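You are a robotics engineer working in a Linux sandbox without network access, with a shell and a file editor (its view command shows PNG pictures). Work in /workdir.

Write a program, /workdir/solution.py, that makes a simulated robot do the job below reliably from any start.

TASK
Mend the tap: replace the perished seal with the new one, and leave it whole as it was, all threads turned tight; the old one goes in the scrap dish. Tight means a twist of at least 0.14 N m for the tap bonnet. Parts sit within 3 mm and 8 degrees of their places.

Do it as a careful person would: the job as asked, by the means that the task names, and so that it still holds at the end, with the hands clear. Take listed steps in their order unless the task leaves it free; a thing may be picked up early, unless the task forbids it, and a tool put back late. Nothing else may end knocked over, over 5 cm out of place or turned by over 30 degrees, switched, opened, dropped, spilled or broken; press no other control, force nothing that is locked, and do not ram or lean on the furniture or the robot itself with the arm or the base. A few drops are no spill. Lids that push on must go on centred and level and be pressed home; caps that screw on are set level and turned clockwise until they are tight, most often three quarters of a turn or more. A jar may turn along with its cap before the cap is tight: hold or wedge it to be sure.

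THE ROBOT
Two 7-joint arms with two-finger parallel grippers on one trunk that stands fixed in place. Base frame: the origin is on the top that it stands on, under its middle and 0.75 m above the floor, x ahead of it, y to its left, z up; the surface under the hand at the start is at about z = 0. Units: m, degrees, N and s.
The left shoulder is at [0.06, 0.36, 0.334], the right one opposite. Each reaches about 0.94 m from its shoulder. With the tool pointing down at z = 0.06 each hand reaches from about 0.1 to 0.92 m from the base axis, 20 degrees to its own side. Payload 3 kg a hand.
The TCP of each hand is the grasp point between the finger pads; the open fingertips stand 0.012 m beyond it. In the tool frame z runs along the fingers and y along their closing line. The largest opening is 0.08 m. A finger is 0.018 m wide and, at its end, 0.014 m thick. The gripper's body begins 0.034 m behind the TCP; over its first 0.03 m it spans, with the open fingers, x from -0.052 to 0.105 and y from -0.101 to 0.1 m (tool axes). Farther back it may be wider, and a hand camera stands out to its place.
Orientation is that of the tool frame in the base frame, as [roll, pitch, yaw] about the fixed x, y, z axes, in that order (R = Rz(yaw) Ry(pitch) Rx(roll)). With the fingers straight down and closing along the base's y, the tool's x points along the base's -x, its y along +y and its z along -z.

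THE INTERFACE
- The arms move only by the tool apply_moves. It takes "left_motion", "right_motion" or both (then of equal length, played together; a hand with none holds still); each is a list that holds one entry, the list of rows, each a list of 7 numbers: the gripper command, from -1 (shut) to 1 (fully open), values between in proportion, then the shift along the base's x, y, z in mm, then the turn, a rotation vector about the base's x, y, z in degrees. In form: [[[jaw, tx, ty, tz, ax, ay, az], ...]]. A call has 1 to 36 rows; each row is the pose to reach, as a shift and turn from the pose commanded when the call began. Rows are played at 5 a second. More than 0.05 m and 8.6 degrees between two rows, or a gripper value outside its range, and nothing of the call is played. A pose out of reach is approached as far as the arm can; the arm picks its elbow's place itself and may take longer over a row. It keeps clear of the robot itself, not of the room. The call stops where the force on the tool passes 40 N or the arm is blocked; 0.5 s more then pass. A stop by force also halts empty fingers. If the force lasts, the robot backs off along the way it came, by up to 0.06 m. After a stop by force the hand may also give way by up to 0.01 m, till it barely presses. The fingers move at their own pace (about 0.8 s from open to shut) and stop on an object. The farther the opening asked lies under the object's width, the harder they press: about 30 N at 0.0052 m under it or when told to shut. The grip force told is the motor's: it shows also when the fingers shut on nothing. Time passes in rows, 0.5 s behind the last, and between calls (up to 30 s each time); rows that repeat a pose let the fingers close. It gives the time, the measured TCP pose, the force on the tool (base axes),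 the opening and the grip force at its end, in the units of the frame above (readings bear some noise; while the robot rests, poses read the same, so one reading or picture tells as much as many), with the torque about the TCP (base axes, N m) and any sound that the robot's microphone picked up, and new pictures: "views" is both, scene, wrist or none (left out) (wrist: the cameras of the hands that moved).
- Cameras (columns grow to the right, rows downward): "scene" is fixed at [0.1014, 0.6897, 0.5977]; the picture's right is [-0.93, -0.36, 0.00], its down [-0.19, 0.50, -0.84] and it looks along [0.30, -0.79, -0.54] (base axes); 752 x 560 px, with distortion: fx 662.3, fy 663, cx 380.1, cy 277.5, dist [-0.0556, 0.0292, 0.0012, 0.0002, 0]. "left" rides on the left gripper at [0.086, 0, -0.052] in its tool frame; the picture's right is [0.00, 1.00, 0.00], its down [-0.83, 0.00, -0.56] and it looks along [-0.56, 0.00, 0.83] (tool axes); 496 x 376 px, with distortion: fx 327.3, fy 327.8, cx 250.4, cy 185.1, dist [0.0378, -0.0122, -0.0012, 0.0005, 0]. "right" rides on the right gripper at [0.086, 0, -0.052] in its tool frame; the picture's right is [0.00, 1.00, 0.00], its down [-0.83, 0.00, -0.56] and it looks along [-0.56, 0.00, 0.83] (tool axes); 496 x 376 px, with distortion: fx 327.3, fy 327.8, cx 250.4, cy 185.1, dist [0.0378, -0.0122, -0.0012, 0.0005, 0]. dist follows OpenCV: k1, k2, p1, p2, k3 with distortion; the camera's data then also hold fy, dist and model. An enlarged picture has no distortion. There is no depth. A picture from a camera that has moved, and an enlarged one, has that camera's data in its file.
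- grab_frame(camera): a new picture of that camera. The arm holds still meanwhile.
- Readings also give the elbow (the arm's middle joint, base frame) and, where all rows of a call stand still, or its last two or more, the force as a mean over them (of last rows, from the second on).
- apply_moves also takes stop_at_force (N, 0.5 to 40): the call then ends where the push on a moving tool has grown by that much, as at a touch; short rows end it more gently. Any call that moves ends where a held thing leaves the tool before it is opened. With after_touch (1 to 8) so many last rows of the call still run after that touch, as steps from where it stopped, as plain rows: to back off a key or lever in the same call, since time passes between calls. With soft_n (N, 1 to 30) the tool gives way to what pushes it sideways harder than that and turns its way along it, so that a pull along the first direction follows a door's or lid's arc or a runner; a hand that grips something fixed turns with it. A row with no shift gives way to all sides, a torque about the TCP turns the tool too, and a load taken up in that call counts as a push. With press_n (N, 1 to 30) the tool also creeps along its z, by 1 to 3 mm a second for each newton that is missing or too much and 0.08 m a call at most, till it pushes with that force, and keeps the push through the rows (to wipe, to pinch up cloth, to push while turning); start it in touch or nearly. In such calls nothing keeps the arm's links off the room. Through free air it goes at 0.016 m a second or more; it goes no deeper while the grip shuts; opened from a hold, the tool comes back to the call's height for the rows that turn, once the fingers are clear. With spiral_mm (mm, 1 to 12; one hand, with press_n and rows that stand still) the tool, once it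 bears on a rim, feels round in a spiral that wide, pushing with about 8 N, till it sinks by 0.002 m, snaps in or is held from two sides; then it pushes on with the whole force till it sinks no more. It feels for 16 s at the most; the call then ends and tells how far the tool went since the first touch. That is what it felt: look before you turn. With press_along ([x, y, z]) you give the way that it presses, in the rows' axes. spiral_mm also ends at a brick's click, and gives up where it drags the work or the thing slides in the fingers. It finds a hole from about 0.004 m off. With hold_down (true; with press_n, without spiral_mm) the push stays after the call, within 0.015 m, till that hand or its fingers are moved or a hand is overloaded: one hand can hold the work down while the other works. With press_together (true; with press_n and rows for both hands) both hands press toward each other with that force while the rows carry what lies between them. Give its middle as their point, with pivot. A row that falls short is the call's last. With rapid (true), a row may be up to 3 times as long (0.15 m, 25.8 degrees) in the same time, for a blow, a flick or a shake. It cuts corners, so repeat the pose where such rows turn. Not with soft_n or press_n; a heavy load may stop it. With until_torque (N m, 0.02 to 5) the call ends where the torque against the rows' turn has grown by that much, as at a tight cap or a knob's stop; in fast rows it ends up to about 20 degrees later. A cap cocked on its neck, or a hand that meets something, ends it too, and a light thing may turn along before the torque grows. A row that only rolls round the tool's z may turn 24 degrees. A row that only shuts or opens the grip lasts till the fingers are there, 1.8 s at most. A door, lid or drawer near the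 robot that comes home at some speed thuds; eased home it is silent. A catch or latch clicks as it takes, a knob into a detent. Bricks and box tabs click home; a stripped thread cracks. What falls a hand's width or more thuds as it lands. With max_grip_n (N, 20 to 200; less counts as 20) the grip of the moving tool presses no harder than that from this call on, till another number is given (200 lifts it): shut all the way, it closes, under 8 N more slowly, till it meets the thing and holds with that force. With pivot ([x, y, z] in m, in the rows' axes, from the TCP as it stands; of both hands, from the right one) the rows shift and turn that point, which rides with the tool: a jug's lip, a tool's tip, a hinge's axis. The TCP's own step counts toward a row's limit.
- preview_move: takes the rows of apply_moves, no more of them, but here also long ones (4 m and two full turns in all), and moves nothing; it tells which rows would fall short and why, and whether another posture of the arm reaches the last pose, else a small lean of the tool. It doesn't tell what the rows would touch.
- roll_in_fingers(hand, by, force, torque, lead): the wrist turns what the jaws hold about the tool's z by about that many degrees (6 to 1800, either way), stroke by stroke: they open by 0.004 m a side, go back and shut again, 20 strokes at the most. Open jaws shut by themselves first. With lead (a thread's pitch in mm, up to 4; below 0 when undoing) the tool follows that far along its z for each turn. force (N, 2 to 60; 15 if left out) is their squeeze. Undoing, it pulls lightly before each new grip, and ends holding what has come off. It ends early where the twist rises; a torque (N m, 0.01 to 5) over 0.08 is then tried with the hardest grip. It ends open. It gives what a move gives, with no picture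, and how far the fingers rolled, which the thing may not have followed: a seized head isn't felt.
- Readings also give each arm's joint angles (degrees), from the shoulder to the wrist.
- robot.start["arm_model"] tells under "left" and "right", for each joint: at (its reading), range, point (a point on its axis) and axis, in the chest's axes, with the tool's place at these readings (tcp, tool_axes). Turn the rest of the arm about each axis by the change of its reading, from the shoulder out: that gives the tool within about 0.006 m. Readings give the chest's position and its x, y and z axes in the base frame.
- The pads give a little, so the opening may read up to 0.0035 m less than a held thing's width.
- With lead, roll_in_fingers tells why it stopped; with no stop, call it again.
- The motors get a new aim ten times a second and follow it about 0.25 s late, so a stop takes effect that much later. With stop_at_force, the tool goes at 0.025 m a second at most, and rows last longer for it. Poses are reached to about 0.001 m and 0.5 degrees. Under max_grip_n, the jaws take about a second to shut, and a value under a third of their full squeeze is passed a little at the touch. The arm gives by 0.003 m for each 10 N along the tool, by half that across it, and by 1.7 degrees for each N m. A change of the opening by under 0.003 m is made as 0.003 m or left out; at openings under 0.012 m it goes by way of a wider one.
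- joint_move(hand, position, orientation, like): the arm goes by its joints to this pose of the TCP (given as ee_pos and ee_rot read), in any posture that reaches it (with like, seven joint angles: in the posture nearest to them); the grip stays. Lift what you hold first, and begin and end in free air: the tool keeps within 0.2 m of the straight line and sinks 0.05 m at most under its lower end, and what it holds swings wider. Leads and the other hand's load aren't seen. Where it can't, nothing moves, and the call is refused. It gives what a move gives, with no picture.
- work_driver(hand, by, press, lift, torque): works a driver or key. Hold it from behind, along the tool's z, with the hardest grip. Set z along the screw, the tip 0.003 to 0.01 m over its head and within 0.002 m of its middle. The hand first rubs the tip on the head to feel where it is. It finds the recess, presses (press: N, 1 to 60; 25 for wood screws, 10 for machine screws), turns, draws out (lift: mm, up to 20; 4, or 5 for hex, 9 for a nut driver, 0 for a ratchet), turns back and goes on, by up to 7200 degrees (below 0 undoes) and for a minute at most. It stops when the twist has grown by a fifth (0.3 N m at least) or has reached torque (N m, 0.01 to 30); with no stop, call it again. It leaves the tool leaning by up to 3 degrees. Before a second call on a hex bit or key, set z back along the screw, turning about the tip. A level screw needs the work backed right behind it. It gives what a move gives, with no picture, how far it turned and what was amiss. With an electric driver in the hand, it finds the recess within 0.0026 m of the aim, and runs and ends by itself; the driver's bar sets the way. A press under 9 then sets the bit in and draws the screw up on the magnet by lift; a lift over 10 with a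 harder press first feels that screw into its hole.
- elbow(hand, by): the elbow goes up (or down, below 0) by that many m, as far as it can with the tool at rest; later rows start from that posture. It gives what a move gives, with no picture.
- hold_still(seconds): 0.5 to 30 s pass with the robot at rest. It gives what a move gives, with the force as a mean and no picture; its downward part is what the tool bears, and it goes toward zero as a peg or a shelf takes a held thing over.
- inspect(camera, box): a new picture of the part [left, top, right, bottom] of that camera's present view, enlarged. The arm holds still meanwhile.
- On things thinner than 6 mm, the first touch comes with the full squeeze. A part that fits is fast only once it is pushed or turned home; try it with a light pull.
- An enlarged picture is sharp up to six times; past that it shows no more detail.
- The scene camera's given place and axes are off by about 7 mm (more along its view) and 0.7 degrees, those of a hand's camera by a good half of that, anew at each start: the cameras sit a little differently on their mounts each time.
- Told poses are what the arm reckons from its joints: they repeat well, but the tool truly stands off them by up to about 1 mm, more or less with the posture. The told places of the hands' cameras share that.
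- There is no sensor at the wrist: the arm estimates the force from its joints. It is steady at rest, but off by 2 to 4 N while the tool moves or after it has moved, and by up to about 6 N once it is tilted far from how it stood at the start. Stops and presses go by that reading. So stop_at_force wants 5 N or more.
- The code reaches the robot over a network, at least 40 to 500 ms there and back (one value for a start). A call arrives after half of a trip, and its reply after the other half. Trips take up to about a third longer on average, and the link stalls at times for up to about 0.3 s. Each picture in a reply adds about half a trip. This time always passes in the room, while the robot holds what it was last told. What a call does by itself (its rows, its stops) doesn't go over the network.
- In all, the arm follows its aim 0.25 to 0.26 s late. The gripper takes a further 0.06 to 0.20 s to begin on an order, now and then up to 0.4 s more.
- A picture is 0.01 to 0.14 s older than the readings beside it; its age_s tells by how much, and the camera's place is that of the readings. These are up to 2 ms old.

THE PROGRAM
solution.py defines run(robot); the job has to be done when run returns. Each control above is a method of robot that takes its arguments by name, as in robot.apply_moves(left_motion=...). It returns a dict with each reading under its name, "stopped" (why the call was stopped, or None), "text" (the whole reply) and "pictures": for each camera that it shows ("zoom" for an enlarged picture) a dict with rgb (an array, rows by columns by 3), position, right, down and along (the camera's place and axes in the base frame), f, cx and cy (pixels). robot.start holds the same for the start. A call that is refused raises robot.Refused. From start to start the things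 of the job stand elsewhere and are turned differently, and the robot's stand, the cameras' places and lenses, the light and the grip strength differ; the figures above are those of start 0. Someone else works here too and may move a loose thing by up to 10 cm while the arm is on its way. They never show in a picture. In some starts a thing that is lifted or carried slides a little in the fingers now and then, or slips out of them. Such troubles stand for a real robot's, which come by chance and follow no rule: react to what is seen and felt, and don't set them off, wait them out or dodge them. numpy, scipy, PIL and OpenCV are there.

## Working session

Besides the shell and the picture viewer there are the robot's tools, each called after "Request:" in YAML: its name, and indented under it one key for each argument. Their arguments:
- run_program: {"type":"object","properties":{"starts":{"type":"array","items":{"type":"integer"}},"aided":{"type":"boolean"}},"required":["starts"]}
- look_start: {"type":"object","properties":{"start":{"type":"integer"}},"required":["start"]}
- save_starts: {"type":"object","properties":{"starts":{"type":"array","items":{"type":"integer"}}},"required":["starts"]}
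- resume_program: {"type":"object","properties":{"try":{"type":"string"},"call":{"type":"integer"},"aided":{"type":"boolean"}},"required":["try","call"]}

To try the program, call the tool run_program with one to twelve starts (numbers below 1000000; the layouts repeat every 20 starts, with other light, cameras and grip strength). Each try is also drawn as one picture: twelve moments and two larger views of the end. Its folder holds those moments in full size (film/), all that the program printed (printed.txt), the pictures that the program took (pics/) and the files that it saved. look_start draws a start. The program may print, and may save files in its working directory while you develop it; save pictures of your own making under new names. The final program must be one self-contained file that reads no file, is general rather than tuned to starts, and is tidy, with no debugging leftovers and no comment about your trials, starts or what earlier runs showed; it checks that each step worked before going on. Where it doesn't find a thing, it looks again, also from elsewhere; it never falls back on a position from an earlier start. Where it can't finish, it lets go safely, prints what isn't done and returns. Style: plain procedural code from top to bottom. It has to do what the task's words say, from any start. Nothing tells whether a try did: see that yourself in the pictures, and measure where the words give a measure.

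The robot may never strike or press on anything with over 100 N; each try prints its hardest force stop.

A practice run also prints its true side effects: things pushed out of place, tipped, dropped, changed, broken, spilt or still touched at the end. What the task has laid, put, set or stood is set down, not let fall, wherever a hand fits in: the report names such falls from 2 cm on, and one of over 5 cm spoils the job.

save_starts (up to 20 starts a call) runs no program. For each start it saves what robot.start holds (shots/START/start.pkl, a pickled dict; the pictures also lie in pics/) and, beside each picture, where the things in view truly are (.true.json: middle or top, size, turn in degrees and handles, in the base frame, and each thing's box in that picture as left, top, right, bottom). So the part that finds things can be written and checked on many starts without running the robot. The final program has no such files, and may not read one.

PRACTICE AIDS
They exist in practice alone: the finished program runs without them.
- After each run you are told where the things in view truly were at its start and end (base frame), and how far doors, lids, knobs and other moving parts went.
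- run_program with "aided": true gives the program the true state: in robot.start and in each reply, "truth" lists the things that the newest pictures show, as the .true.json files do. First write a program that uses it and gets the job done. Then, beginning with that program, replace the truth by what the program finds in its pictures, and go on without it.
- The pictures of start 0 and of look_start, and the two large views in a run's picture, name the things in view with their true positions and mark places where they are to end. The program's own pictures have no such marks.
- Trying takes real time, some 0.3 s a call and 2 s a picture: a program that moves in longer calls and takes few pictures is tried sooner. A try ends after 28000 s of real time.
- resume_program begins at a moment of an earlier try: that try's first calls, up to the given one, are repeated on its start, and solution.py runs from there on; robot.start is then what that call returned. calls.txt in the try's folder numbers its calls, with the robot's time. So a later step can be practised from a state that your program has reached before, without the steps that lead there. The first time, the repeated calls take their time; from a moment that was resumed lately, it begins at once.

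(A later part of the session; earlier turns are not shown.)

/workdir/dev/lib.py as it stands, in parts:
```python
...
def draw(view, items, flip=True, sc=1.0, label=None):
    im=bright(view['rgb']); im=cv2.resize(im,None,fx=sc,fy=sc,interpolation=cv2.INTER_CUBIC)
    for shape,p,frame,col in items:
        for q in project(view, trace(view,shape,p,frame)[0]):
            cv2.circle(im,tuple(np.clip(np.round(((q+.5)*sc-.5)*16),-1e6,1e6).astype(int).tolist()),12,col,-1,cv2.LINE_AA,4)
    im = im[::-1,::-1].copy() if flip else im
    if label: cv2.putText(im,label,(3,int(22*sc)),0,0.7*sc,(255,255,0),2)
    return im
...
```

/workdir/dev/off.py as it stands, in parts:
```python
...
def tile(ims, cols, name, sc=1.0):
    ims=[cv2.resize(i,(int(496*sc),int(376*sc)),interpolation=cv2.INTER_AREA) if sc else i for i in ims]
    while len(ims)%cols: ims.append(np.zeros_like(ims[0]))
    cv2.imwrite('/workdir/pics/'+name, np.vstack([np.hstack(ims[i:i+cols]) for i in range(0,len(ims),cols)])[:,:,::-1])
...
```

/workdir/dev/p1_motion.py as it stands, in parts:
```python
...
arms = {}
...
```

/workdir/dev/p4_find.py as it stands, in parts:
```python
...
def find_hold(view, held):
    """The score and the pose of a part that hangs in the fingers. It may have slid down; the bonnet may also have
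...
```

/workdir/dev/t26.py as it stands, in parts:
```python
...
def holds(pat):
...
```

```bash
cd /workdir; cat dev/p4_find.py dev/p5_plan.py
```

```text
# ---------------------------------------------------------------- finding the parts

def rounded(corners, radius):
    ball = lattice(*[np.linspace(-1, 1, 4)] * 3)
    return (corners[:, None] + radius * ball / np.linalg.norm(ball, axis=1, keepdims=True)).reshape(-1, 3)


HANDLE = np.vstack([lattice([-x, x], [-3, 3], [s]) for x, s in ((6.8, 46.2), (10, 68.5), (8.8, 70.5))]) / 1000
BONNET = lathe([(0, 0), (18.2, 0), (18.3, 21.6), (13.3, 31), (9.1, 34), (9.1, 44.2), (0, 44.2)], rounded(HANDLE, 0.0015))
SEAL = lathe([(0, 0), (7, 0), (10, 4.2), (10, 12), (4, 12), (4, 45), (3, 46), (0, 46)])
STEM = lathe([(0, 22), (4, 22), (4, 45), (3, 46), (0, 46)])
SPRING = lathe([(0, 0), (7, 0), (7, 22), (0, 22)])
WIRE = np.array([turn(Z, 360 * t) @ (0.00585, 0, np.interp(t, [0, 1, 6, 7], [0.001, 0.0021, 0.0209, 0.022]))
                 for t in np.linspace(0, 7, 141)])
NECK = lathe([(0, -0.6), (17.6, -0.6), (17.6, 5.5), (13.5, 5.5), (13.5, 17.4), (10.5, 17.4), (10.5, 11)],
             core=[(7.5, 11), (7.5, 40), (0, 40)])

# How far a part may slide down in the fingers and still be held.
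SLIDE = 0.022

# Along a part, from its foot: mark is the middle of its coloured piece, grip is where the TCP goes when it stands
# and holds are where it may go when it lies. seat is the height of its foot in the tap.
PARTS = {"bonnet": dict(shape=BONNET, colour="red", height=0.072, mark=0.058, grip=0.06, holds=(0.024, 0.06), seat=0.081),
         "spring": dict(shape=SPRING, colour=None, height=0.022, mark=0.011, grip=0.021, holds=(0.018,), seat=0.087),
         "old seal": dict(shape=SEAL, colour="brown", height=0.046, mark=0.017, grip=0.033, holds=(0.008, 0.033), seat=NECK_Z),
         "new seal": dict(shape=SEAL, colour="blue", height=0.046, mark=0.007, grip=0.033, holds=(0.033, 0.008), seat=NECK_Z)}


def skin(name, p, frame):
    """Points all over a part."""
    shape = PARTS[name]["shape"]
    radii, heights = strokes(*(np.insert(ends, 1, 0, 1) for ends in (shape["profile"][1:-2], shape["profile"][2:-1])), 0.005)[:, [0, 2]].T
    radii, heights = np.r_[radii, shape["profile"][:, 0]], np.r_[heights, shape["profile"][:, 1]]
    points = [np.column_stack([radii * np.cos(a), radii * np.sin(a), heights]) for a in np.arange(12) * np.pi / 6]
    if name == "bonnet":
        points.append(lattice([-1, 0, 1], [-0.0045, 0.0045], np.linspace(0.047, 0.072, 6)))
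        points[-1][:, 0] *= 0.16 * points[-1][:, 2]
    return p + np.vstack(points) @ frame.T


def middle(name, pose):
    return pose[0] + pose[1][:, 2] * PARTS[name]["height"] / 2


def on_tap(pose):
    return apart(pose[0], world["tap"]) < 0.025 and pose[0][2] > 0.06


def marks(view, name):
    """Pixels where the part may be, the likeliest first: patches of its colour, or for the spring, of fine wire."""
    height, width = view["rgb"].shape[:2]
    scale = view["focal"][0] / np.linalg.norm(on_level(view, (width / 2, height / 2), 0.02) - view["position"])
    if name != "spring":
        mask = coloured(tints(view), PARTS[name]["colour"])
        return [middle_of(patch) for patch in blobs(opened(mask, max(1, int(0.0015 * scale))), (0.007 * scale) ** 2)]
    light = np.log(cv2.GaussianBlur(view["rgb"].astype(np.float32).mean(2), (0, 0), max(0.6, 0.00025 * scale)) + 20)
    disc = cv2.getStructuringElement(cv2.MORPH_ELLIPSE, (int(0.004 * scale) | 1,) * 2)
    wiry = cv2.morphologyEx(light, cv2.MORPH_CLOSE, disc) - cv2.morphologyEx(light, cv2.MORPH_OPEN, disc)
    wiry = cv2.GaussianBlur(np.minimum(wiry, 0.6), (0, 0), 0.0045 * scale)
    peaks = (wiry >= cv2.dilate(wiry, np.ones((int(0.025 * scale) | 1,) * 2))) & (wiry > 0.08)
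    return list(np.argwhere(peaks)[np.argsort(-wiry[peaks]), ::-1])


def grain(light, scale):
    """Where fine lines run in a grey picture, bright or dark, and which way."""
    light = cv2.GaussianBlur(light, (0, 0), max(0.00035 * scale, 0.6))
    xx, yy, xy = (cv2.Sobel(light, -1, *order) * (0.001 * scale) ** 2 for order in ((2, 0), (0, 2), (1, 1)))
    lines = cv2.GaussianBlur(np.dstack([xx * xx + yy * yy + 2 * xy * xy, xx * xx - yy * yy, 2 * xy * (xx + yy)]), (0, 0), 0.0003 * scale)
    lines = lines / (lines[..., :1] + 1) * (0.8, 1, 1)
    return np.pad(lines[1:-1, 1:-1], ((1, 1), (1, 1), (0, 0))).astype(np.float32)


def match_wire(view, p, frame, slack):
    """The score and the place, at most slack away, at which the spring's wire best explains the fine lines."""
    scale = view["focal"][0] / np.clip((p - view["position"]) @ view["axes"][:, 2], 0.05, 1)
    if "grain" not in view:
        view["grain"] = grain(np.log(view["rgb"][..., ::2].mean(2) + 30), scale)
    centre, half, reach = p + 0.011 * frame[:, 2], int(0.016 * scale), int(slack * scale)
    pixel = project(view, centre)
    patch = cv2.getRectSubPix(view["grain"], (2 * (half + reach) + 1,) * 2, np.clip(pixel, 0, 1000).tolist())
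    best = (0, p)
    for spin in range(0, 360, 60):
        drawn = np.zeros((2 * half + 1,) * 2, np.uint8)
        path = project(view, p + WIRE @ (frame @ turn(Z, spin)).T) - pixel + half
        cv2.polylines(drawn, [np.round(16 * path).astype(np.int32)], False, 255, max(1, round(0.0008 * scale)), cv2.LINE_AA, 4)
        _, score, _, corner = cv2.minMaxLoc(cv2.matchTemplate(patch, grain(drawn / 500, scale), cv2.TM_CCOEFF_NORMED) - 0.2)
        if score > best[0]:
            best = score, p + on_level(view, pixel + corner - reach, centre[2]) - centre
    return best


def attitudes(name):
    """The ways in which a part may lie, the commoner ones first, each lot with its handicap."""
    def lot(tilts, spin=90, step=7, full=360):
        return [turn(Z, way) @ turn(Y, tilt) @ turn(Z, spin) for way in range(0, full, step) for tilt in tilts]

    if name == "spring":
        return [(0, [np.eye(3), *lot([90], step=10, full=180)]), (0.12, lot([30, 60], step=20))]
    if name == "bonnet":
        return [(0, lot([0], step=12, full=180)), (0.01, lot([100]) + lot([91], spin=0)), (0.05, lot([15, 35, 60, 78, 90, 112]))]
    return [(0, [np.eye(3)]), (0.01, lot([100])), (0.05, lot([15, 35, 60, 78, 90, 112, 128, 145]))]


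def lay(view, name, pixel, frame):
    """The score and the place of a part in this attitude, with its mark near this pixel."""
    part = PARTS[name]
    rise = -skin(name, -part["mark"] * frame[:, 2], frame)[:, 2].min()
    ground = on_level(view, pixel, TRAY_Z + rise)
    floors = {floor_at(on_level(view, pixel, z + rise)) for z in (0, PLATE_Z)}
    if apart(on_level(view, pixel, part["seat"] + rise), world["tap"]) < 0.025:
        floors.add(part["seat"])
    places = [on_level(view, pixel, floor + rise) - part["mark"] * frame[:, 2] for floor in floors]
    if name == "spring":
        return max((match_wire(view, p, frame, 0.009) for p in places), key=lambda found: found[0])
    steps, depths = np.linspace(-0.004, 0.004, 9), [-0.005, 0, 0.005, 0.011] if view["position"][2] < 0.3 else [0]
    shifts = lattice(steps, steps, depths) @ np.vstack([view["axes"].T[:2], unit(view["position"] - ground)])
    return max((match_edges(view, part["shape"], p, frame, shifts) for p in places), key=lambda found: found[0])


def sight(views, name, near):
    """How well these views show the part near a point, and its pose there (None if they do not)."""
    seen = []
    for view in views:
        offs = [(apart(on_level(view, pixel, near[2]), near), *pixel) for pixel in marks(view, name)[:5]]
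        if offs and min(offs)[0] < 0.06:
            seen.append((view, np.array(min(offs)[1:])))
    best, pose, clearest = 0.24, None, None
    for handicap, frames in attitudes(name) if seen else []:
        for frame in frames:
            scores, places = zip(*(lay(view, name, pixel, frame) for view, pixel in seen))
            tipped = name in world["parts"] and abs(tilt_of(frame) - tilt_of(world["parts"][name][1])) > 45
            score = (np.mean(scores) + max(scores)) / 2 - handicap - 0.03 * tipped
            if score > best:
                best, pose, clearest = score, (places[np.argmax(scores)], frame), seen[np.argmax(scores)][0]
        if best > 0.54:
            break
    note(name, best)
    if pose is None or name == "spring":
        return best, pose
    sights, upright = [(clearest, PARTS[name]["shape"])], tilt_of(pose[1]) < 1
    slack = [0.01, 0.01, 0.004 if clearest["position"][2] < 0.3 else 1e-5, *[0.01 if upright else 3] * 2, 5]
    for _ in range(2):
        pose = fit(sights, *pose, slack, axes=np.eye(3))[:2]
    if upright and abs(floor_at(pose[0]) - pose[0][2]) < 0.0025:
        foot = on_level(clearest, project(clearest, pose[0]), floor_at(pose[0]))
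        pose = fit(sights, foot, pose[1], [0.01, 0.01, 1e-5, 0.01, 0.01, 5])[:2]
    return best, pose


def find_tap(view):
    """Note where a close view shows the tap, by its bonnet or, when that is off, by its neck."""
    whole = "bonnet" in world["seated"]
    if whole:
        score, pose = find_level(view, BONNET, at_height(world["tap"], PARTS["bonnet"]["seat"]), range(0, 180, 10), 0.016, 0.0008)
    else:
        score, pose = find_level(view, NECK, at_height(world["tap"], NECK_Z), [0], 0.014, 0.0005)
    note("tap", score, 1000 * (pose[0] - world["tap"])[:2])
    if score < 0.36:
        raise RuntimeError("the tap is not where it was")
    set_tap(pose[0])
    if whole:
        world["parts"]["bonnet"] = pose


def sample(view, points):
    pixels = project(view, points).astype(np.float32)
    return cv2.remap(tints(view), pixels.reshape(1, -1, 2), None, cv2.INTER_LINEAR).reshape(points.shape)


def shows_seated(view, name):
    """Whether a close view shows the spring or a seal down in its place in the tap."""
    p = at_height(world["tap"], PARTS[name]["seat"])
    if name == "spring":
        front = 0.006 * unit(at_height(view["position"] - p, 0))
        light = sample(view, p + np.array([turn(Z, a) @ front + lattice([0], [0], np.linspace(0.008, 0.02, 25)) for a in (-15, 0, 15)]))[..., 2]
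        ripple = np.abs(light[:, 3:] - light[:, :-3]).mean()
        note("seated", ripple)
        return ripple > 0.125
    steps = np.linspace(-0.002, 0.002, 9)
    score = match_edges(view, STEM, p, np.eye(3), lattice(steps, steps, [0]))[0]
    stem, head, rim = (coloured(sample(view, p + ring(radius, height)), PARTS[name]["colour"]).mean()
                       for radius, height in ((0.002, 0.043), (0.008, 0.012), (0.0135, 0.018)))
    note("seated", score, stem, head, rim)
    return score > 0.2 and stem + head > 0.08 and rim < 0.22


def carried(held, p, frame):
    """The pose of a held part when the tool is at this pose."""
    return p + frame @ held["p"], frame @ held["frame"]


def carrier(held, foot, frame):
    """The tool pose that holds a part in this pose."""
    tool = frame @ held["frame"].T
    return foot - tool @ held["p"], tool


def find_hold(view, held):
    """The score and the pose of a part that hangs in the fingers. It may have slid down; the bonnet may also have
    swung about the fingertips, and a seal is squeezed narrower."""
    (tcp, tool), part = view["tool"], PARTS[held["name"]]
    p, frame = tcp + tool @ (0, held["p"][1], part["grip"]), tool @ held["frame"]
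    tips, drops = tcp + 0.01 * tool[:, 2], np.arange(-0.005, SLIDE + 0.005, 0.0008)
    if held["name"] != "bonnet":
        score, p = match_edges(view, SEAL, p, tool @ np.diag([1, 0.85, 1]) @ held["frame"], drops[:, None] * tool[:, 2])
        return score, (p, frame)
    found = []
    for angle in range(-45, 46, 5):
        swing = turn(tool[:, 1], angle)
        shifts = lattice(np.linspace(-0.007, 0.007, 19), [0], drops) @ (swing @ tool).T
        score, first = match_edges(view, BONNET, tips + swing @ (p - tips), swing @ frame, shifts)
        found.append((score - 0.03 * bool(angle), angle, first, swing @ frame))
    score, angle, p, frame = max(found, key=lambda option: option[0])
    return score, fit([(view, BONNET)], p, frame, [0.002, 0.0005, 0.002, 0.01, 3 if angle else 0.01, 1], axes=tool)[:2]


def has_slid(robot, hand):
    """See how the bonnet or a seal hangs in the fingers. True if that has changed by much."""
    arm, held = arms[hand], arms[hand]["held"]
    if held["name"] == "spring" or held["kind"][0] != "straight":
        return False
    foot = carried(held, arm["p"], arm["frame"])[0]
    score, (p, frame) = find_hold(zoom(robot, hand, (arm["p"] + foot) / 2 - 0.007 * Z, 0.042), held)
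    note("hold", score, 1000 * (p - foot) @ arm["frame"], tilt_of(frame))
    slid = score > 0.3 and np.linalg.norm(p - foot) > 0.003
    if slid or (score > 0.3 and held["name"] == "bonnet"):
        held["p"] = (p - arm["p"]) @ arm["frame"]
    if slid and tilt_of(frame) > 3:
        held.update(frame=arm["frame"].T @ frame, kind=("slanting", tilt_of(frame)))
    return slid


# ---------------------------------------------------------------- planning

# The fingertips, the fingers, the gripper's body, the box on its back, its camera (two) and the wrist in the tool frame:
# x from and to, half of y (the fingers' grows with the opening), z from and to, and the room that each should have.
BOXES = np.array([(-9, 9, 14, -10, 12, 5), (-11, 11, 25, -34, -10, 6),
                  (-22, 22, 101, -110, -34, 12), (-52, -22, 16, -110, -45, 10),
                  (65, 89, 16, -60, -43, 10), (30, 106, 16, -110, -57, 12), (-65, 65, 65, -300, -100, 30)]) / 1000
TAP = np.vstack([lattice([0.044, 0.05], np.linspace(-0.033, 0.033, 10), np.linspace(0.021, 0.093, 10)),
                 ring(0.008, np.linspace(0.02, 0.075, 9), 8) @ turn(Y, 90).T + 0.068 * Z, ring(0.007, [0.034, 0.042], 8),
                 ring(0.013, [0.05, 0.093], 12), ring(0.018, [0.057, 0.069, 0.081], 16)])
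POLE = np.vstack([ring(0.05, np.linspace(0, 0.6, 21), 12), ring(0.05, [0.05, 0.08, 0.11], 12) + 0.05 * X])
SHOULDER = np.vstack([ring(0.11, np.linspace(0, 0.21, 8)), *(ring(0.09, np.linspace(0.24, 0.42, 7), 16) + y * Y for y in (-0.045, 0.045))])
TOO_HARD = 25


def rest(hand):
    return np.array([0.4, SIDE[hand] * 0.56, 0.42]), downward(0)


def handiest(p):
    return max(HANDS, key=lambda hand: posture(hand, at_height(p, 0.1), downward(middle_yaw(hand, p)))[1])


def obstacles(but=None):
    """Points on all that stands about, but for one part."""
    points = [POLE, world["tap"] + TAP @ world["plate"][1].T, world["bumps"][::2]]
    points += [SHOULDER + arm["model"]["point"][0] for arm in arms.values()]
    points += [world[name][0] + rim_of(name, inward)[:, :3] @ world[name][1].T for name in RIMS for inward in (0, 0.004)]
    points += [world["fence"] + (0.5 * z, 0, z) for z in np.linspace(0, 0.265, 14)]
    return np.vstack(points + [skin(name, *pose) for name, pose in world["parts"].items() if name != but])


def bounds(gap):
    half = BOXES[:, 2] + gap / 2 * (np.arange(len(BOXES)) < 2)
    return np.column_stack([BOXES[:, 0], -half, BOXES[:, 3]]), np.column_stack([BOXES[:, 1], half, BOXES[:, 4]])


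def clearances(points, p, frame, gap):
    """How near the points come to each of the gripper's boxes."""
    low, high = bounds(gap)
    local = (points - p) @ frame
    local = local[(np.abs(local[:, :2]) < 0.16).all(1) & (local[:, 2] < 0.04), None]
    gaps = np.maximum(low - local, local - high)
    return (np.linalg.norm(np.maximum(gaps, 0), axis=-1) + np.minimum(gaps.max(-1), 0)).min(0, initial=0.1)


def pinch(shares):
    """The cost of having only these shares of the room that one should have."""
    return np.sum(10 * np.maximum(1 - shares, 0) ** 3 + 0.2 * np.maximum(1 - shares / 3, 0))


def strain(hand, points, p, frame, gap, spare=0.0, limit=TOO_HARD):
    """How hard a pose is: near 0 with room all round and the joints far from their limits, 10 where something touches.
    Past the limit, the joints are not looked into."""
    low, high = bounds(gap)
    corners = p + (low[:, None] + (high - low)[:, None] * lattice([0, 1], [0, 1], [0, 1])) @ frame.T
    in_room = np.minimum(corners[..., 2] - floor_at(corners) + 0.003, world["wall"] - corners[..., 0]).min(1)
    cost = pinch((np.minimum(clearances(points, p, frame, gap), in_room) - spare) / BOXES[:, 5])
    return cost + (pinch(posture(hand, p, frame)[1] / 20) if cost < limit else 0)


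def route(hand, end):
    """Poses that take a hand and its load to a pose: straight if that is clear, else over the top or by way of the middle."""
    arm, points = arms[hand], obstacles()
    start, tree, best = arm["aim"], cKDTree(points), (np.inf, None)

    def cost(pose):
        load = skin(arm["held"]["name"], *carried(arm["held"], *pose)) if arm["held"] else pose[0]
        room = tree.query(np.vstack([load, load - SLIDE * Z * bool(arm["held"])]))[0].min()
        return strain(hand, points, *pose, max(arm["gap"], arm["opening"]), 0.012) + pinch(room / 0.02)

    top, enough = max(start[0][2], end[0][2]), max(cost(start), cost(end)) + 0.4
    for via in ([], [(np.array([0.35, 0, 0.27]), downward(-SIDE[hand] * 30))]):
        for z in (0, 0.24) if via else (0, min(top, 0.24), min(top + 0.04, 0.28), 0.24):
            stops = [start, (at_height(start[0], max(start[0][2], z)), start[1]), *via, (at_height(end[0], max(end[0][2], z)), end[1]), end]
            poses = [pose for a, b in zip(stops, stops[1:]) for pose in line(hand, a, b, 0.025 if arm["held"] else 0.04)]
            best = min(best, (max(map(cost, poses)), poses), key=lambda way: way[0])
            if best[0] < enough:
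                return best[1]
    return best[1]


def grasp_of(name, pose, p, frame, kind, cost):
    """A grasp at this tool pose, with the opening that it needs and how the part then sits in the tool."""
    points = skin(name, *pose)
    local = (points - p) @ frame
    beyond = np.maximum(np.abs(local[:, 0]) - 0.011, local[:, 2] - 0.013)
    between = local[beyond <= max(beyond.min(), 0), 1]
    p = p + frame[:, 1] * (between.max() + between.min()) / 2
    cost += pinch(clearances(points, p, frame, 0)[2:] / 0.003) + pinch((0.08 - np.ptp(between)) / 0.012)
    cost += TOO_HARD * (beyond.min() > -0.005)
    return {"name": name, "pose": (p, frame), "p": (pose[0] - p) @ frame, "frame": frame.T @ pose[1], "kind": kind, "cost": cost,
            "width": np.ptp(between), "gap": min(np.ptp(between) + 0.016, 0.08)}


def grasps(name):
    """The ways to take a part. The kinds: straight from above, slanting, across a lying part, and loose for just moving it."""
    part, (foot, frame) = PARTS[name], world["parts"][name]
    if tilt_of(frame) < 45:
        for lean in [0] if on_tap((foot, frame)) else [0, 20, -20, 40]:
            for spin in range(0, 360, 180 if name == "bonnet" else 15):
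                yield grasp_of(name, (foot, frame), foot + part["grip"] * frame[:, 2], frame @ downward(spin, lean),
                               ("slanting" if lean else "straight", lean), abs(lean) / 100)
        return
    for foot, frame in [(foot, frame)] + [(foot + part["height"] * frame[:, 2], frame @ turn(Y, 180))] * (name == "spring"):
        for spin, lean in product(range(0, 360, 15), (50, 40, 20, 0, -25, -33)):
            tool = downward(heading(frame[:, 2]) + spin, lean)
            for (rank, along), rise in product(enumerate(part["holds"]), (0, 0.008, 0.016)):
                p, across = foot + along * frame[:, 2] + rise * Z, spin % 180 == 0 and not rise
                p[2] = max(p[2], floor_at(p) + 0.0015 - 0.012 * tool[2, 2] + 0.009 * abs(tool[2, 0]))
                if across or rise < 0.01 or (name == "bonnet" and not rank):
                    yield grasp_of(name, (foot, frame), p, tool, ("across", lean, spin, along) if across else ("loose", lean),
                                   0.7 * rank + abs(lean) / 100 + 2 * (not across) + 3 * abs(np.sin(np.radians(2 * spin))) + 150 * rise)


def free_spots(points, hands, room):
    """A few places on or next to the tray that these hands reach, with this much room round them, each with its cost."""
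    cells = GRID[::6, ::6].reshape(-1, 3)
    cells = np.column_stack([cells[:, :2], floor_at(cells)])
    inside = inset("tray", cells)
    cells = cells[(cells[:, 2] <= TRAY_Z) & (np.abs(inside) > 0.03) & (inside > -0.12) & (np.abs(cells[:, 1]) < 0.42)
                  & (cells[:, 0] < np.interp(cells[:, 1], *world["fence"].T[1::-1]))]
    low, tall = (cKDTree(points[points[:, 2] > z, :2]).query(cells[:, :2])[0] for z in (0, 0.035))
    reach = np.array([apart(cells, arms[hand]["model"]["point"][0]) for hand in hands])
    shares = np.array([low / 0.045, tall / room, (reach.min(0) - 0.26) / 0.1, (0.86 - reach.max(0)) / 0.14])
    costs = 4 * np.maximum(1 - shares, 0).sum(0) + 3 * apart(cells, world["tap"]) + 1.0 * (cells[:, 2] == 0)
    spots = []
    for _ in range(7):
        spots.append((cells[costs.argmin()], costs.min()))
        costs = costs + 10 * (apart(cells, spots[-1][0]) < 0.4 * room)
    return spots


def balked(hand, p, frame):
    """A cost for poses like those that have already failed."""
    return 3 * sum(hand == who and np.linalg.norm(p - q) < 0.02 and np.linalg.norm(frame - f) < 0.6 for who, q, f in world["balked"])


def access(hand, points, p, frame, gap, limit):
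    """How hard it is to come to a pose along the fingers, or to leave it that way."""
    cost = balked(hand, p, frame)
    for back in (0, 0.05):
        cost += strain(hand, points, p - back * frame[:, 2], frame, gap, limit=limit - cost) if cost < limit else 0
    return cost


def berths(name, spots, attitude):
    """The poses in which a part, tilted as this frame is, rests on these spots, each with the spot's cost."""
    centre = at_height(middle(name, (0, attitude)), skin(name, 0, attitude)[:, 2].min())
    return [(cost, spot - turn(Z, yaw) @ centre, turn(Z, yaw) @ attitude) for spot, cost in spots for yaw in range(0, 360, 15)]


def placing(hand, held, points, choices, limit):
    """The cost and the tool pose of the easiest way to set a held part in one of these berths."""
    name, tree, best = held["name"], cKDTree(points), (limit, None)
    for cost, foot, frame in sorted(choices, key=lambda berth: berth[0]):
        if cost >= best[0]:
            break
        p, tool = carrier(held, foot, frame)
        cost += abs(wrap(yaw_of(tool) - yaw_of(held["pose"][1]))) / 1000
        cost += access(hand, points, p, tool, held["gap"], best[0] - cost)
        if cost < best[0] and not on_tap((foot, frame)):
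            cost += pinch(tree.query(skin(name, foot, frame))[0].min() / 0.01)
        best = min(best, (cost, (p, tool)), key=lambda option: option[0])
    return best


def standing(hand, held, points):
    """The berths in which a lying part, held across, is so nearly upright that it settles on its foot."""
    attitude, spots = held["pose"][1] @ held["frame"], free_spots(points, {hand}, 0.18)
    frames = {left: turn(unit(np.cross(attitude[:, 2], Z)), tilt_of(attitude) - left) @ attitude for left in (6, 14)}
    return [(cost + left / 8, *pose) for left, frame in frames.items() if tilt_of(-frame @ held["frame"].T) < 60
            for cost, *pose in berths(held["name"], spots, frame)]


def beds(name, goal, points):
    """The berths in which a lying part may be laid, with the cost of standing it up from there if its goal needs that."""
    kinds = [("across", lean, spin, PARTS[name]["holds"][0]) for lean, spin in ((50, 0), (-33, 180)) if goal == "tap"]
    raising = {grasp["kind"]: grasp for grasp in grasps(name) if grasp["kind"] in kinds}
    ways = [(grasp["cost"] + placing(hand, grasp, points, standing(hand, grasp, points), TOO_HARD)[0], hand, grasp)
            for grasp in raising.values() for hand in HANDS]
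    return [(cost + min((later + access(hand, points, *carrier(grasp, *pose), grasp["gap"], 15) for later, hand, grasp in ways), default=0), *pose)
            for cost, *pose in berths(name, free_spots(points, HANDS, 0.18), world["parts"][name][1])]


def destination(hand, held, goal, points, limit=np.inf):
    """Where a hand had best take a part that is to reach a goal: the cost, the tool pose and the name of that place."""
    name, kind = held["name"], held["kind"][0]
    upright = kind in ("straight", "slanting")
    attitude = np.eye(3) if upright else held["pose"][1] @ held["frame"]
    ways = []
    if goal == "tap" and kind == "straight" and (name != "bonnet" or hand == handiest(world["tap"])):
        ways.append((0, "tap", berths(name, [(at_height(world["tap"], PARTS[name]["seat"] + 0.035), 0)], attitude)))
    if goal == "tap" and kind == "across":
        ways.append((4, "aside", standing(hand, held, points)))
    if goal == "dish":
        p, frame = world["dish"]
        ways.append((0, "dish", berths(name, [(at_height(p + y * frame[:, 1], DISH_Z), 30 * abs(y)) for y in (0, -0.022, 0.022)], attitude)))
    if upright:
        hands = {hand, handiest(world["dish"][0] if goal == "dish" else world["tap"])}
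        ways.append((5 * (goal != "aside"), "aside", berths(name, free_spots(points, hands, 0.12), attitude)))
    else:
        ways.append((8 * (goal != "aside"), "aside", held["beds"]))
    best = (limit, None, None)
    for extra, place, choices in ways:
        cost, pose = placing(hand, held, points, choices, best[0] - extra)
        best = best if pose is None else (cost + extra, pose, place)
    return best


def plan(name, goal):
    """The hand and the grasp for the easiest next move that brings a part nearer to its goal."""
    points, options = obstacles(name), {}
    in_tap = on_tap(world["parts"][name])
    for grasp in grasps(name):
        for hand in [handiest(world["tap"])] if in_tap and name == "bonnet" else HANDS:
            p, frame = grasp["pose"]
            cost = grasp["cost"] + 0.6 * (hand != world["hand"]) + abs(wrap(yaw_of(frame) - yaw_of(arms[hand]["frame"]))) / 1000
            so_far = options.get((hand, grasp["kind"]), [TOO_HARD])[0]
            cost += in_tap * balked(hand, p, frame) + access(hand, points, p + 0.035 * in_tap * Z, frame, grasp["gap"], so_far - cost)
            if cost < so_far:
                options[hand, grasp["kind"]] = cost, hand, grasp
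    best, lying = (2 * TOO_HARD, None, None), tilt_of(world["parts"][name][1]) >= 45
    choices = beds(name, goal, points) if options and lying else []
    for cost, hand, grasp in sorted(options.values(), key=lambda option: option[0]):
        grasp["beds"] = choices
        further, pose, _ = destination(hand, grasp, goal, points, best[0] - cost)
        if pose is not None:
            best = cost + further, hand, grasp
            chosen = hand, grasp["kind"], cost, further, _
    if best[1] is None:
        raise RuntimeError(f"no hand fits round the {name}")
    note("plan", *chosen)
    return best[1:]


def viewpoint(hand, target, yaw):
    """A pose over a point, turned near this yaw if that is easy, from which the hand's camera has it in plain view."""
    points, best = obstacles(), (np.inf, None)
    tree = cKDTree(world["tap"] + TAP @ world["plate"][1].T)
    for rise in (0.07, 0.1, 0.13):
        for swing in range(-180, 180, 15):
            p, frame = target + rise * Z, downward(yaw + swing)
            ray = np.linspace(target, p + frame @ arms[hand]["mount"][0], 20)[3:]
            cost = 20 * rise + abs(swing) / 300 + 0.3 * pinch(tree.query(ray)[0].min() / 0.025) * (target[2] < 0.08)
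            if cost < best[0]:
                cost += strain(hand, points, p, frame, arms[hand]["gap"], 0.008) + balked(hand, p, frame)
            best = min(best, (cost, (p, frame)), key=lambda option: option[0])
    return best[1]
```

```bash
cd /workdir/dev; for f in dbg.py lib.py sum.sh fault.py fault2.py fault3.py t27.py t26.py smoke.py tr.py show.py; do echo "#### $f"; cat $f; done
```

```text
#### dbg.py

# ======== development only
import pickle as _pk, time as _tm, copy as _cp
class Spy:
    def __init__(s, robot):
        s.r = robot; s.start = robot.start; s.Refused = robot.Refused; s.log = []; s.n = 0; s.t0=_tm.time()
    def __getattr__(s, name):
        f = getattr(s.r, name)
        def call(**kw):
            import inspect as _in
            r = f(**kw); s.n += 1
            who = '/'.join(fr.function for fr in _in.stack(0)[1:9][::-1] if fr.function not in ('_run_module_as_main','_run_code','job','run','main','<module>','play','_run','<dictcomp>','<listcomp>'))
            s.log.append(dict(n=s.n, name=name, who=who, kw=kw, reply={k:({c:dict(p) for c,p in v.items()} if k=='pictures' else v) for k,v in r.items()}, arms=_cp.deepcopy({h:{k:v for k,v in a.items() if k not in('model','views')} for h,a in arms.items()}), world=_cp.deepcopy(world) if r.get('pictures') else None))
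            if r.get('truth'): TRUE.update({t['name']: t for t in r['truth']})
            hs = [h for h in HANDS if h+'_motion' in kw or kw.get('hand')==h]
            if 'time' in r and hs:
                for h in hs:
                    print(f"#{s.n} {r['time']:.0f}s {who} {h[0]}", r[h+'_ee_pos'], r[h+'_ee_rot'], 'F', r[h+'_ft_force'], 'Tz', r[h+'_wrist_torque'][2], 'o', r[h+'_opening'], r[h+'_grasp_force'], 'j', [round(a) for a in r[h+'_joint angles']], 'STOP' if r['stopped'] else '')
                extra = [l[:300] for l in r['text'].split('\n') if not l.startswith(('left_','right_','chest','time','truth','head pan','stops so far')) and 'joints allow' not in l and 'changed by as much' not in l]
                if extra: print('   !', extra)
            elif r.get('pictures'): print(f'#{s.n} {who} {name}', kw.get('camera'))
            elif name=='preview_move': print(f"#{s.n} preview", r['text'][:300].replace('\n',' | '))
            return r
        return call
    def save(s):
        for e in s.log:
            for p in e['reply'].get('pictures', {}).values():
                p['png'] = cv2.imencode('.png', p.pop('rgb'))[1]
        _pk.dump(dict(start=s.start, log=s.log), open('log.pkl','wb'))
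        print('real s', round(_tm.time()-s.t0), 'cpu', round(_tm.process_time()))
TRUE = {}
def note(*a):
    print('   n', *[np.round(x, 4 if np.abs(x).max() < 0.05 else 2) if isinstance(x, (float, np.floating, np.ndarray)) else x for x in a])
_run = run
def run(robot):
    s = Spy(robot)
    TRUE.update({t['name']: t for t in robot.start.get('truth', [])})
    import io, sys, contextlib
    buf = io.StringIO()
    try:
        with contextlib.redirect_stdout(buf):
            _run(s)
    finally:
        open('trace.txt','w').write(buf.getvalue())
        print('\n'.join([l for l in buf.getvalue().split('\n') if l and not l.startswith(('#','   '))][-3:])[-260:])
        s.save()
#### lib.py
import sys, glob; sys.path.insert(0,'/workdir/dev')
from off import *
for f in sorted(glob.glob('/workdir/dev/p[1-9]_*.py')):
    exec(compile(open(f).read(), f, 'exec'), globals())
class R0: pass
NOTES=[]
def note(*a): NOTES.append(a)
def setup(d):
    r=R0(); r.start=d['start']; begin(r)
def tool_of(view):
    frame = view['axes'] @ CAM_AXES_T
    return view['position'] - frame @ np.array([0.086,0,-0.052]), frame
def draw(view, items, flip=True, sc=1.0, label=None):
    im=bright(view['rgb']); im=cv2.resize(im,None,fx=sc,fy=sc,interpolation=cv2.INTER_CUBIC)
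    for shape,p,frame,col in items:
        for q in project(view, trace(view,shape,p,frame)[0]):
            cv2.circle(im,tuple(np.clip(np.round(((q+.5)*sc-.5)*16),-1e6,1e6).astype(int).tolist()),12,col,-1,cv2.LINE_AA,4)
    im = im[::-1,::-1].copy() if flip else im
    if label: cv2.putText(im,label,(3,int(22*sc)),0,0.7*sc,(255,255,0),2)
    return im
def pose_of(reply,h):
    return np.array(reply[h+'_ee_pos']), Rotation.from_euler('xyz',reply[h+'_ee_rot'],degrees=True).as_matrix()
NM={'bonnet':'tap bonnet','spring':'tap spring','old seal':'perished seal','new seal':'new seal'}
HT={'bonnet':.072,'spring':.022,'old seal':.046,'new seal':.046}
def zooms(pat, cache={}):
    """All tagged zooms with calibrated views."""
    out=[]
    for r in runs(pat):
        d=load(r); setup(d); e=d['log'][1]; take_in(e['reply'])
        vs=[view_of(h,e['reply']['pictures'][h]) for h in HANDS]; [calibrate(v) for v in vs]; read_bench(vs)
        T={t['name']:t for t in d['start']['truth']}; T={**{k:v for k,v in all_true(d).items() if k in ('scrap dish','tap stand','tap kit tray')},**T}; tap=np.array(T['tap bonnet']['centre']) if 'tap bonnet' in T else None
        for e in d['log']:
            if 'left_ee_pos' in e['reply']: take_in(e['reply'])
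            T.update(e['true'])
            if tap is None and 'tap bonnet' in T: tap=np.array(T['tap bonnet']['centre'])
            if 'zoom' in e['reply'].get('pictures',{}):
                h=e['kw']['camera']
                if h=='scene': continue
                out.append(dict(run=r,n=e['n'],tag=e.get('tag',''),view=view_of(h,e['reply']['pictures']['zoom']),T=dict(T),hand=h,p=arms[h]['p'],frame=arms[h]['frame'],opening=arms[h]['opening'],cast=arms[h]['cast'],tap=tap))
    return out
def tfoot(z,name): return np.array(z['T'][NM[name]]['centre'])-Z*HT[name]/2
def true_world(z):
    T=z['T']; arms.setdefault(z['hand'],{})['cast']=z['cast']
    for k,n in (('plate','tap stand'),('dish','scrap dish'),('tray','tap kit tray')):
        world[k]=at_height(T[n]['centre'],0),turn(Z,T[n]['yaw']+90)
    world['tap']=at_height(z['tap'],0)

def all_true(d):
    T={t['name']:t for t in d['start'].get('truth',[])}
    for e in d['log']: T.update(e['true'])
    return T
def restore(d,e):
    setup(d); world.update(e['world'])
    for h in HANDS: arms[h].update(e['arms'][h])
    h=e['kw']['camera']; P=e['reply']['pictures']
    return view_of(h,P['zoom'] if 'zoom' in P else P[h])
#### sum.sh
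for r in "$@"; do echo "== $r"; grep -E "^(   n|Trouble|Not|The|FAULT|   !)" $r/trace.txt | grep -vE "n (plate|dish|spot|wound [0-9]{3}\.|tap 0.[4-9][0-9]* \[ ?-?0\.[0-9]* +-?0\.)|n (spring|bonnet|... seal) 0.24$|thud|n plan|left the tool" | sed -E "s/^   n //; s/ +/ /g; s/'//g" | uniq | cut -c1-110 | tr '\n' '|' | cut -c1-${W:-2600}; echo; done
#### fault.py

# ======== development only: let things fall on purpose, to try the recovery
FAULT_P, FAULT_MAX, FAULT_SEED, FAULT_NAMES = 0.35, 3, 1, None
_run_f = _run
def _run(spy):
    import inspect as _in
    rng = np.random.default_rng(int(1e4 * sum(spy.start["left_ee_pos"])) + FAULT_SEED)
    real = spy.__getattr__("apply_moves"); count = [0]
    def apply_moves(**kw):
        hand = "left" if "left_motion" in kw else "right"
        held, who = arms[hand]["held"], [f.function for f in _in.stack(0)[1:8]]
        if held and count[0] < FAULT_MAX and len(kw) == 1 and "insert" not in who and (FAULT_NAMES is None or held["name"] in FAULT_NAMES) and rng.random() < FAULT_P * (1 if "travel" in who else 0.5):
            count[0] += 1
            rows = kw[hand + "_motion"][0]; k = int(rng.integers(0, len(rows)))
            jaw = (arms[hand]["opening"] + 0.012) / 0.04 - 1
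            rows = (rows[:k] + [[jaw] + r[1:] for r in (rows + rows[-1:] * 2)[k:k + 3]])[:36]
            real(**{hand + "_motion": [rows]})
            r = dict(real(**{hand + "_motion": [[[-1, 0, 0, 0, 0, 0, 0]] * 2]}))
            r["stopped"] = "the held thing left the tool"
            print("FAULT", held["name"], r[hand + "_ee_pos"])
            return r
        return real(**kw)
    spy.apply_moves = apply_moves
    _run_f(spy)
#### fault2.py

# ======== development only: tip things over on purpose, to try the recovery
FAULT_SEED, FAULT_MAX, FAULT_STEPS = 1, 2, None
_run_f, _put, _bring = _run, put, bring
def _run(spy):
    global put, bring
    rng = np.random.default_rng(int(1e4 * sum(spy.start["left_ee_pos"])) + FAULT_SEED)
    todo = [("bonnet", "aside"), ("spring", "aside"), ("old seal", "dish"), ("new seal", "tap")]
    todo = FAULT_STEPS or [todo[i] for i in rng.permutation(4)[:FAULT_MAX]]
    def put(robot, hand, goal):
        arm = arms[hand]; held = arm["held"]; name = held["name"]
        if (name, goal) not in todo: return _put(robot, hand, goal)
        todo.remove((name, goal))
        _, (p, frame), place = destination(hand, held, goal, obstacles())
        q = arm["p"] + rng.uniform(0.15, 1.0) * (p - arm["p"]) + rng.normal(0, 0.012, 3)
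        pts = obstacles(); yaws = rng.permutation(24) * 15
        for z in (0.07, 0.1, 0.13, 0.17, 0.22):
            ok = [y for y in yaws if strain(hand, pts, at_height(q, z), downward(y, 60), 0.05, 0.01) < 1.2 and cKDTree(pts).query(skin(name, *carried(held, at_height(q, z), downward(y, 60))))[0].min() > 0.015]
            if ok: break
        travel(robot, hand, at_height(q, z), downward(ok[0], 60))
        arm["held"] = None; world["last"][name] = arm["p"]
        jaws(robot, hand, 0.05)
        shift(robot, hand, 0.04 * Z)
        travel(robot, hand, at_height(q, 0.22), downward(ok[0]))
        print("FAULT", name, q.round(3), z)
        raise RuntimeError("dropped")
    _run_f(spy)
#### fault3.py

# ======== development only: take things 20 mm higher than the program thinks, as after a slide
_run_f, _shift = _run, shift
def _run(spy):
    global shift
    def shift(robot, hand, by, *a, **k):
        arm = arms[hand]; held = arm["held"]
        import inspect as _in
        if held and _in.stack(0)[1].function == "pick" and held["name"] != "spring" and held["kind"][0] == "straight":
            arm["held"] = None
            jaws(robot, hand, 0.03); _shift(robot, hand, 0.02 * Z); jaws(robot, hand, 0)
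            arm["held"] = held; by = by - 0.02 * Z
            print("FAULT", held["name"])
        return _shift(robot, hand, by, *a, **k)
    _run_f(spy)
#### t27.py
from t26 import *
ims=[]; good=[]
for pat in sys.argv[1:]:
  for r,n,v,h,held,pose,off,tilt in holds(pat):
    t=time.time(); sc,(p,f)=find_hold(v,held); name=held['name']
    err=(middle(name,(p,f))-middle(name,pose))@arms[h]['frame']-off
    if np.abs(err).max()>0.0016 or abs(tilt_of(f)-tilt)>2.5 or tilt>3 or name!='bonnet' or sc<.35: print(r,n,name,'%.2f'%sc,'true',np.round(off*1000),tilt,'err',np.round(err*1000,1),round(tilt_of(f)))
    else: good.append([sc,*err*1000])
    if tilt>3: ims.append(draw(v,[(PARTS[name]['shape'],p,f,(255,0,255))],label=f"{r[9:]} {n}"))
print(len(good),np.mean(good,0),np.std(good,0),time.time()-t); tile([ims[0],ims[6],ims[-1]],3,'show.png',1)
#### t26.py
from lib import *
import sys
def holds(pat):
    for r in runs(pat):
        d=load(r); T={}
        for e in d['log']:
            T.update(e['true'])
            if ('has_slid' in e['who'] or 'check_hold' in e['who']) and e['reply'].get('pictures'):
                v=restore(d,e); h=e['kw']['camera']; held=arms[h]['held']; t=T[NM[held['name']]]
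                pose=carried(held,arms[h]['p'],arms[h]['frame'])
                yield r,e['n'],v,h,held,pose,(np.array(t['centre'])-middle(held['name'],pose))@arms[h]['frame'],t['tilt']
if __name__=='__main__':
    ims=[]
    for r,n,v,h,held,pose,off,tilt in holds(sys.argv[1]):
        ims.append(draw(v,[(PARTS[held['name']]['shape'],*pose,(255,0,255))],label=f"{r[9:]} {n} {np.round(off*1000).astype(int)} t{tilt}"))
    print(len(ims)); tile(ims[::int(sys.argv[2])][:15],5,'show.png',0.66)
#### smoke.py
import sys; sys.argv=['',1,1]
from t17 import *
for r,st,w,a in W[::4]:
    setup({'start':st}); world.update(copy.deepcopy(w))
    for h in HANDS: arms[h].update(a[h]); arms[h]['held']=None
    out=[]
    for name in ('new seal','spring','bonnet'):
        plan(name,'tap'); out.append(NOTES[-1][1:])
    for name,goal in (('old seal','dish'),('spring','aside'),('bonnet','aside')):
        world['seated'].add(name); set_tap(world['tap']); plan(name,goal); out.append(NOTES[-1][1:])
    print(r,[f'{o[0][0]} {o[1][0]} {o[2]:.1f} {o[3]:.1f} {o[4]}' for o in out])
#### tr.py
from lib import *
import sys
d=load(sys.argv[1]); last={}
for e in d['log']:
    for k,t in e['true'].items():
        if k in NM.values() or k in ('scrap dish','tap stand'):
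            c=np.array(t['centre'])
            if (k not in last or np.linalg.norm(c-last[k])>0.002) and (len(sys.argv)<3 or sys.argv[2] in k): print(e['n'],e['who'],k,t['centre'],t.get('size'),t.get('yaw'))
            last[k]=c
#### show.py
from lib import *
import sys
run=sys.argv[1]; ns=[int(a) for a in sys.argv[2:]]
d=load(run); ims=[]
pics=[e for e in d['log'] if e['reply'].get('pictures')]
if not ns:
    for e in pics: print(e['n'], e['who'], e['kw'].get('camera'))
    sys.exit()
for i,e in enumerate(pics):
    if e['n'] in ns:
        v=restore(d,e)
        nxt=[x for x in pics[i+1:] if x['n']>e['n']+2]
        w=nxt[0]['world'] if nxt else e['world']
        ims.append(draw(v,[(PARTS[n]['shape'],*pose,(255,0,255)) for n,pose in w['parts'].items() if n not in w['seated']],label=f"{e['n']}"))
tile(ims,min(3,len(ims)),'show.png',1.0 if len(ims)>2 else 1.4)
```

```bash
cd /workdir/dev; export OMP_NUM_THREADS=1 OPENBLAS_NUM_THREADS=1; ls ../runs | tail -30; time python t27.py "033_*"
```

```text
027_start9
028_start10
028_start11
028_start12
028_start13
028_start8
028_start9
029_start20
029_start21
029_start22
029_start23
029_start24
029_start25
029_start26
029_start27
029_start28
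029_start29
029_start30
029_start31
030_start23
030_start31
031_start23
032_start23
033_start13
033_start16
033_start2
033_start23
033_start5
033_start8
034_start8
033_start2 213 bonnet 0.34 true [ 5.  1. 23.] 14 err [-11.4  -0.8   0.4] 0
033_start2 215 bonnet 0.36 true [11.  1.  0.] 14 err [ 3.7 -0.7 -0.1] 0
033_start2 217 bonnet 0.37 true [16.  1. -4.] 14 err [ 2.9 -0.4  2.5] 0
033_start2 220 bonnet 0.37 true [15.  1. -2.] 13 err [ 2.2 -0.5  0.9] 0
033_start2 222 bonnet 0.36 true [17.  1. -5.] 13 err [ 0.5 -1.1 -0.3] 0
033_start2 225 bonnet 0.34 true [ 23.   1. -21.] 14 err [ 2.7 -0.3  0.1] 0
033_start2 270 old seal 0.63 true [ 1. -0. 20.] 1 err [-1.   0.1 -0. ] 0
033_start2 272 old seal 0.57 true [ 1. -0. -0.] 0 err [-1.   0.1  0.1] 0
033_start2 307 new seal 0.47 true [ 0.  0. 20.] 0 err [-0.5 -0.2  1. ] 0
033_start2 309 new seal 0.52 true [ 1. -0.  0.] 0 err [-0.7  0.5  0.3] 0
033_start8 116 bonnet 0.35 true [ 6. -2. 21.] 9 err [-14.5   1.7   5.1] 0
033_start8 118 bonnet 0.39 true [14. -2. -5.] 9 err [-2.1  1.9  4.3] 6
033_start8 120 bonnet 0.39 true [ 18.  -1. -19.] 9 err [-3.   1.4  4.8] 7
033_start8 123 bonnet 0.42 true [ 18.  -1. -19.] 9 err [-3.2  1.   4. ] 5
033_start8 126 bonnet 0.40 true [ 18.  -1. -19.] 9 err [-2.5  0.8  3.7] 7
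033_start8 130 bonnet 0.43 true [ 18.  -1. -19.] 9 err [-1.7  0.9  3.5] 6
033_start8 133 bonnet 0.49 true [ 17.   0. -15.] 9 err [-0.6  0.3  0.4] 9
033_start8 171 old seal 0.62 true [-0. -0. 20.] 0 err [ 0.3  0.5 -0.2] 0
033_start8 173 old seal 0.58 true [1. 0. 1.] 0 err [-0.7 -0.3 -0.7] 0
033_start8 192 new seal 0.54 true [ 0.  1. 19.] 0 err [-0.1 -0.5 -0.3] 0
033_start8 194 new seal 0.56 true [ 0. -0.  1.] 0 err [-0.3  0.  -0.8] 0
033_start8 229 bonnet 0.43 true [-0. -1. 22.] 2 err [-3.7  0.3  4.9] 0
033_start8 233 bonnet 0.46 true [ 5. -1. -5.] 2 err [-3.3  0.7  3.5] 0
033_start8 536 bonnet 0.53 true [-2. -0. -1.] 4 err [-1.  -0.   0.6] 4
033_start8 540 bonnet 0.54 true [ 1.  0. -3.] 7 err [-0.4 -0.1  0.1] 7
033_start8 544 bonnet 0.50 true [ 1.  1. -4.] 10 err [-0.4 -0.2  0.5] 10
033_start8 548 bonnet 0.56 true [ 5. -0. -1.] 11 err [ 0.2 -0.   0.4] 11
033_start8 552 bonnet 0.53 true [ 1.  0. -1.] 19 err [-0.3  0.1 -0.1] 18
26 [ 0.5302 -0.2536  0.3302  0.1947] [0.0233 0.5319 0.3625 0.4287] 1.0617563724517822
real	0m17.057s
user	0m16.689s
sys	0m0.661s
```

```bash
cd /workdir/dev; export OMP_NUM_THREADS=1 OPENBLAS_NUM_THREADS=1; cat > t28.py <<'E'
from t26 import *
ims=[]
for r,n,v,h,held,pose,off,tilt in holds("033_start8"):
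    if n in (116,229,233):
        sc,(p,f)=find_hold(v,held); name=held['name']
        tp=pose[0]+arms[h]['frame']@off
        ims.append(draw(v,[],label=f"{n}"))
        ims.append(draw(v,[(PARTS[name]['shape'],p,f,(255,0,255)),(PARTS[name]['shape'],tp,pose[1],(0,255,255))],label=f"{n}"))
tile(ims[0::2]+ims[1::2],3,'show.png',1.2)
E
python t28.py; python t27.py "029_start23" "030_start23" "031_start23" 2>&1 | head -30
```

```text
1 [ 0.4586 -0.2956  0.5216  0.1266] [0. 0. 0. 0.] 0.36579203605651855
Traceback (most recent call last):
  File "/workdir/dev/t27.py", line 10, in <module>
    print(len(good),np.mean(good,0),np.std(good,0),time.time()-t); tile([ims[0],ims[6],ims[-1]],3,'show.png',1)
                                                                         ~~~^^^
IndexError: list index out of range
```

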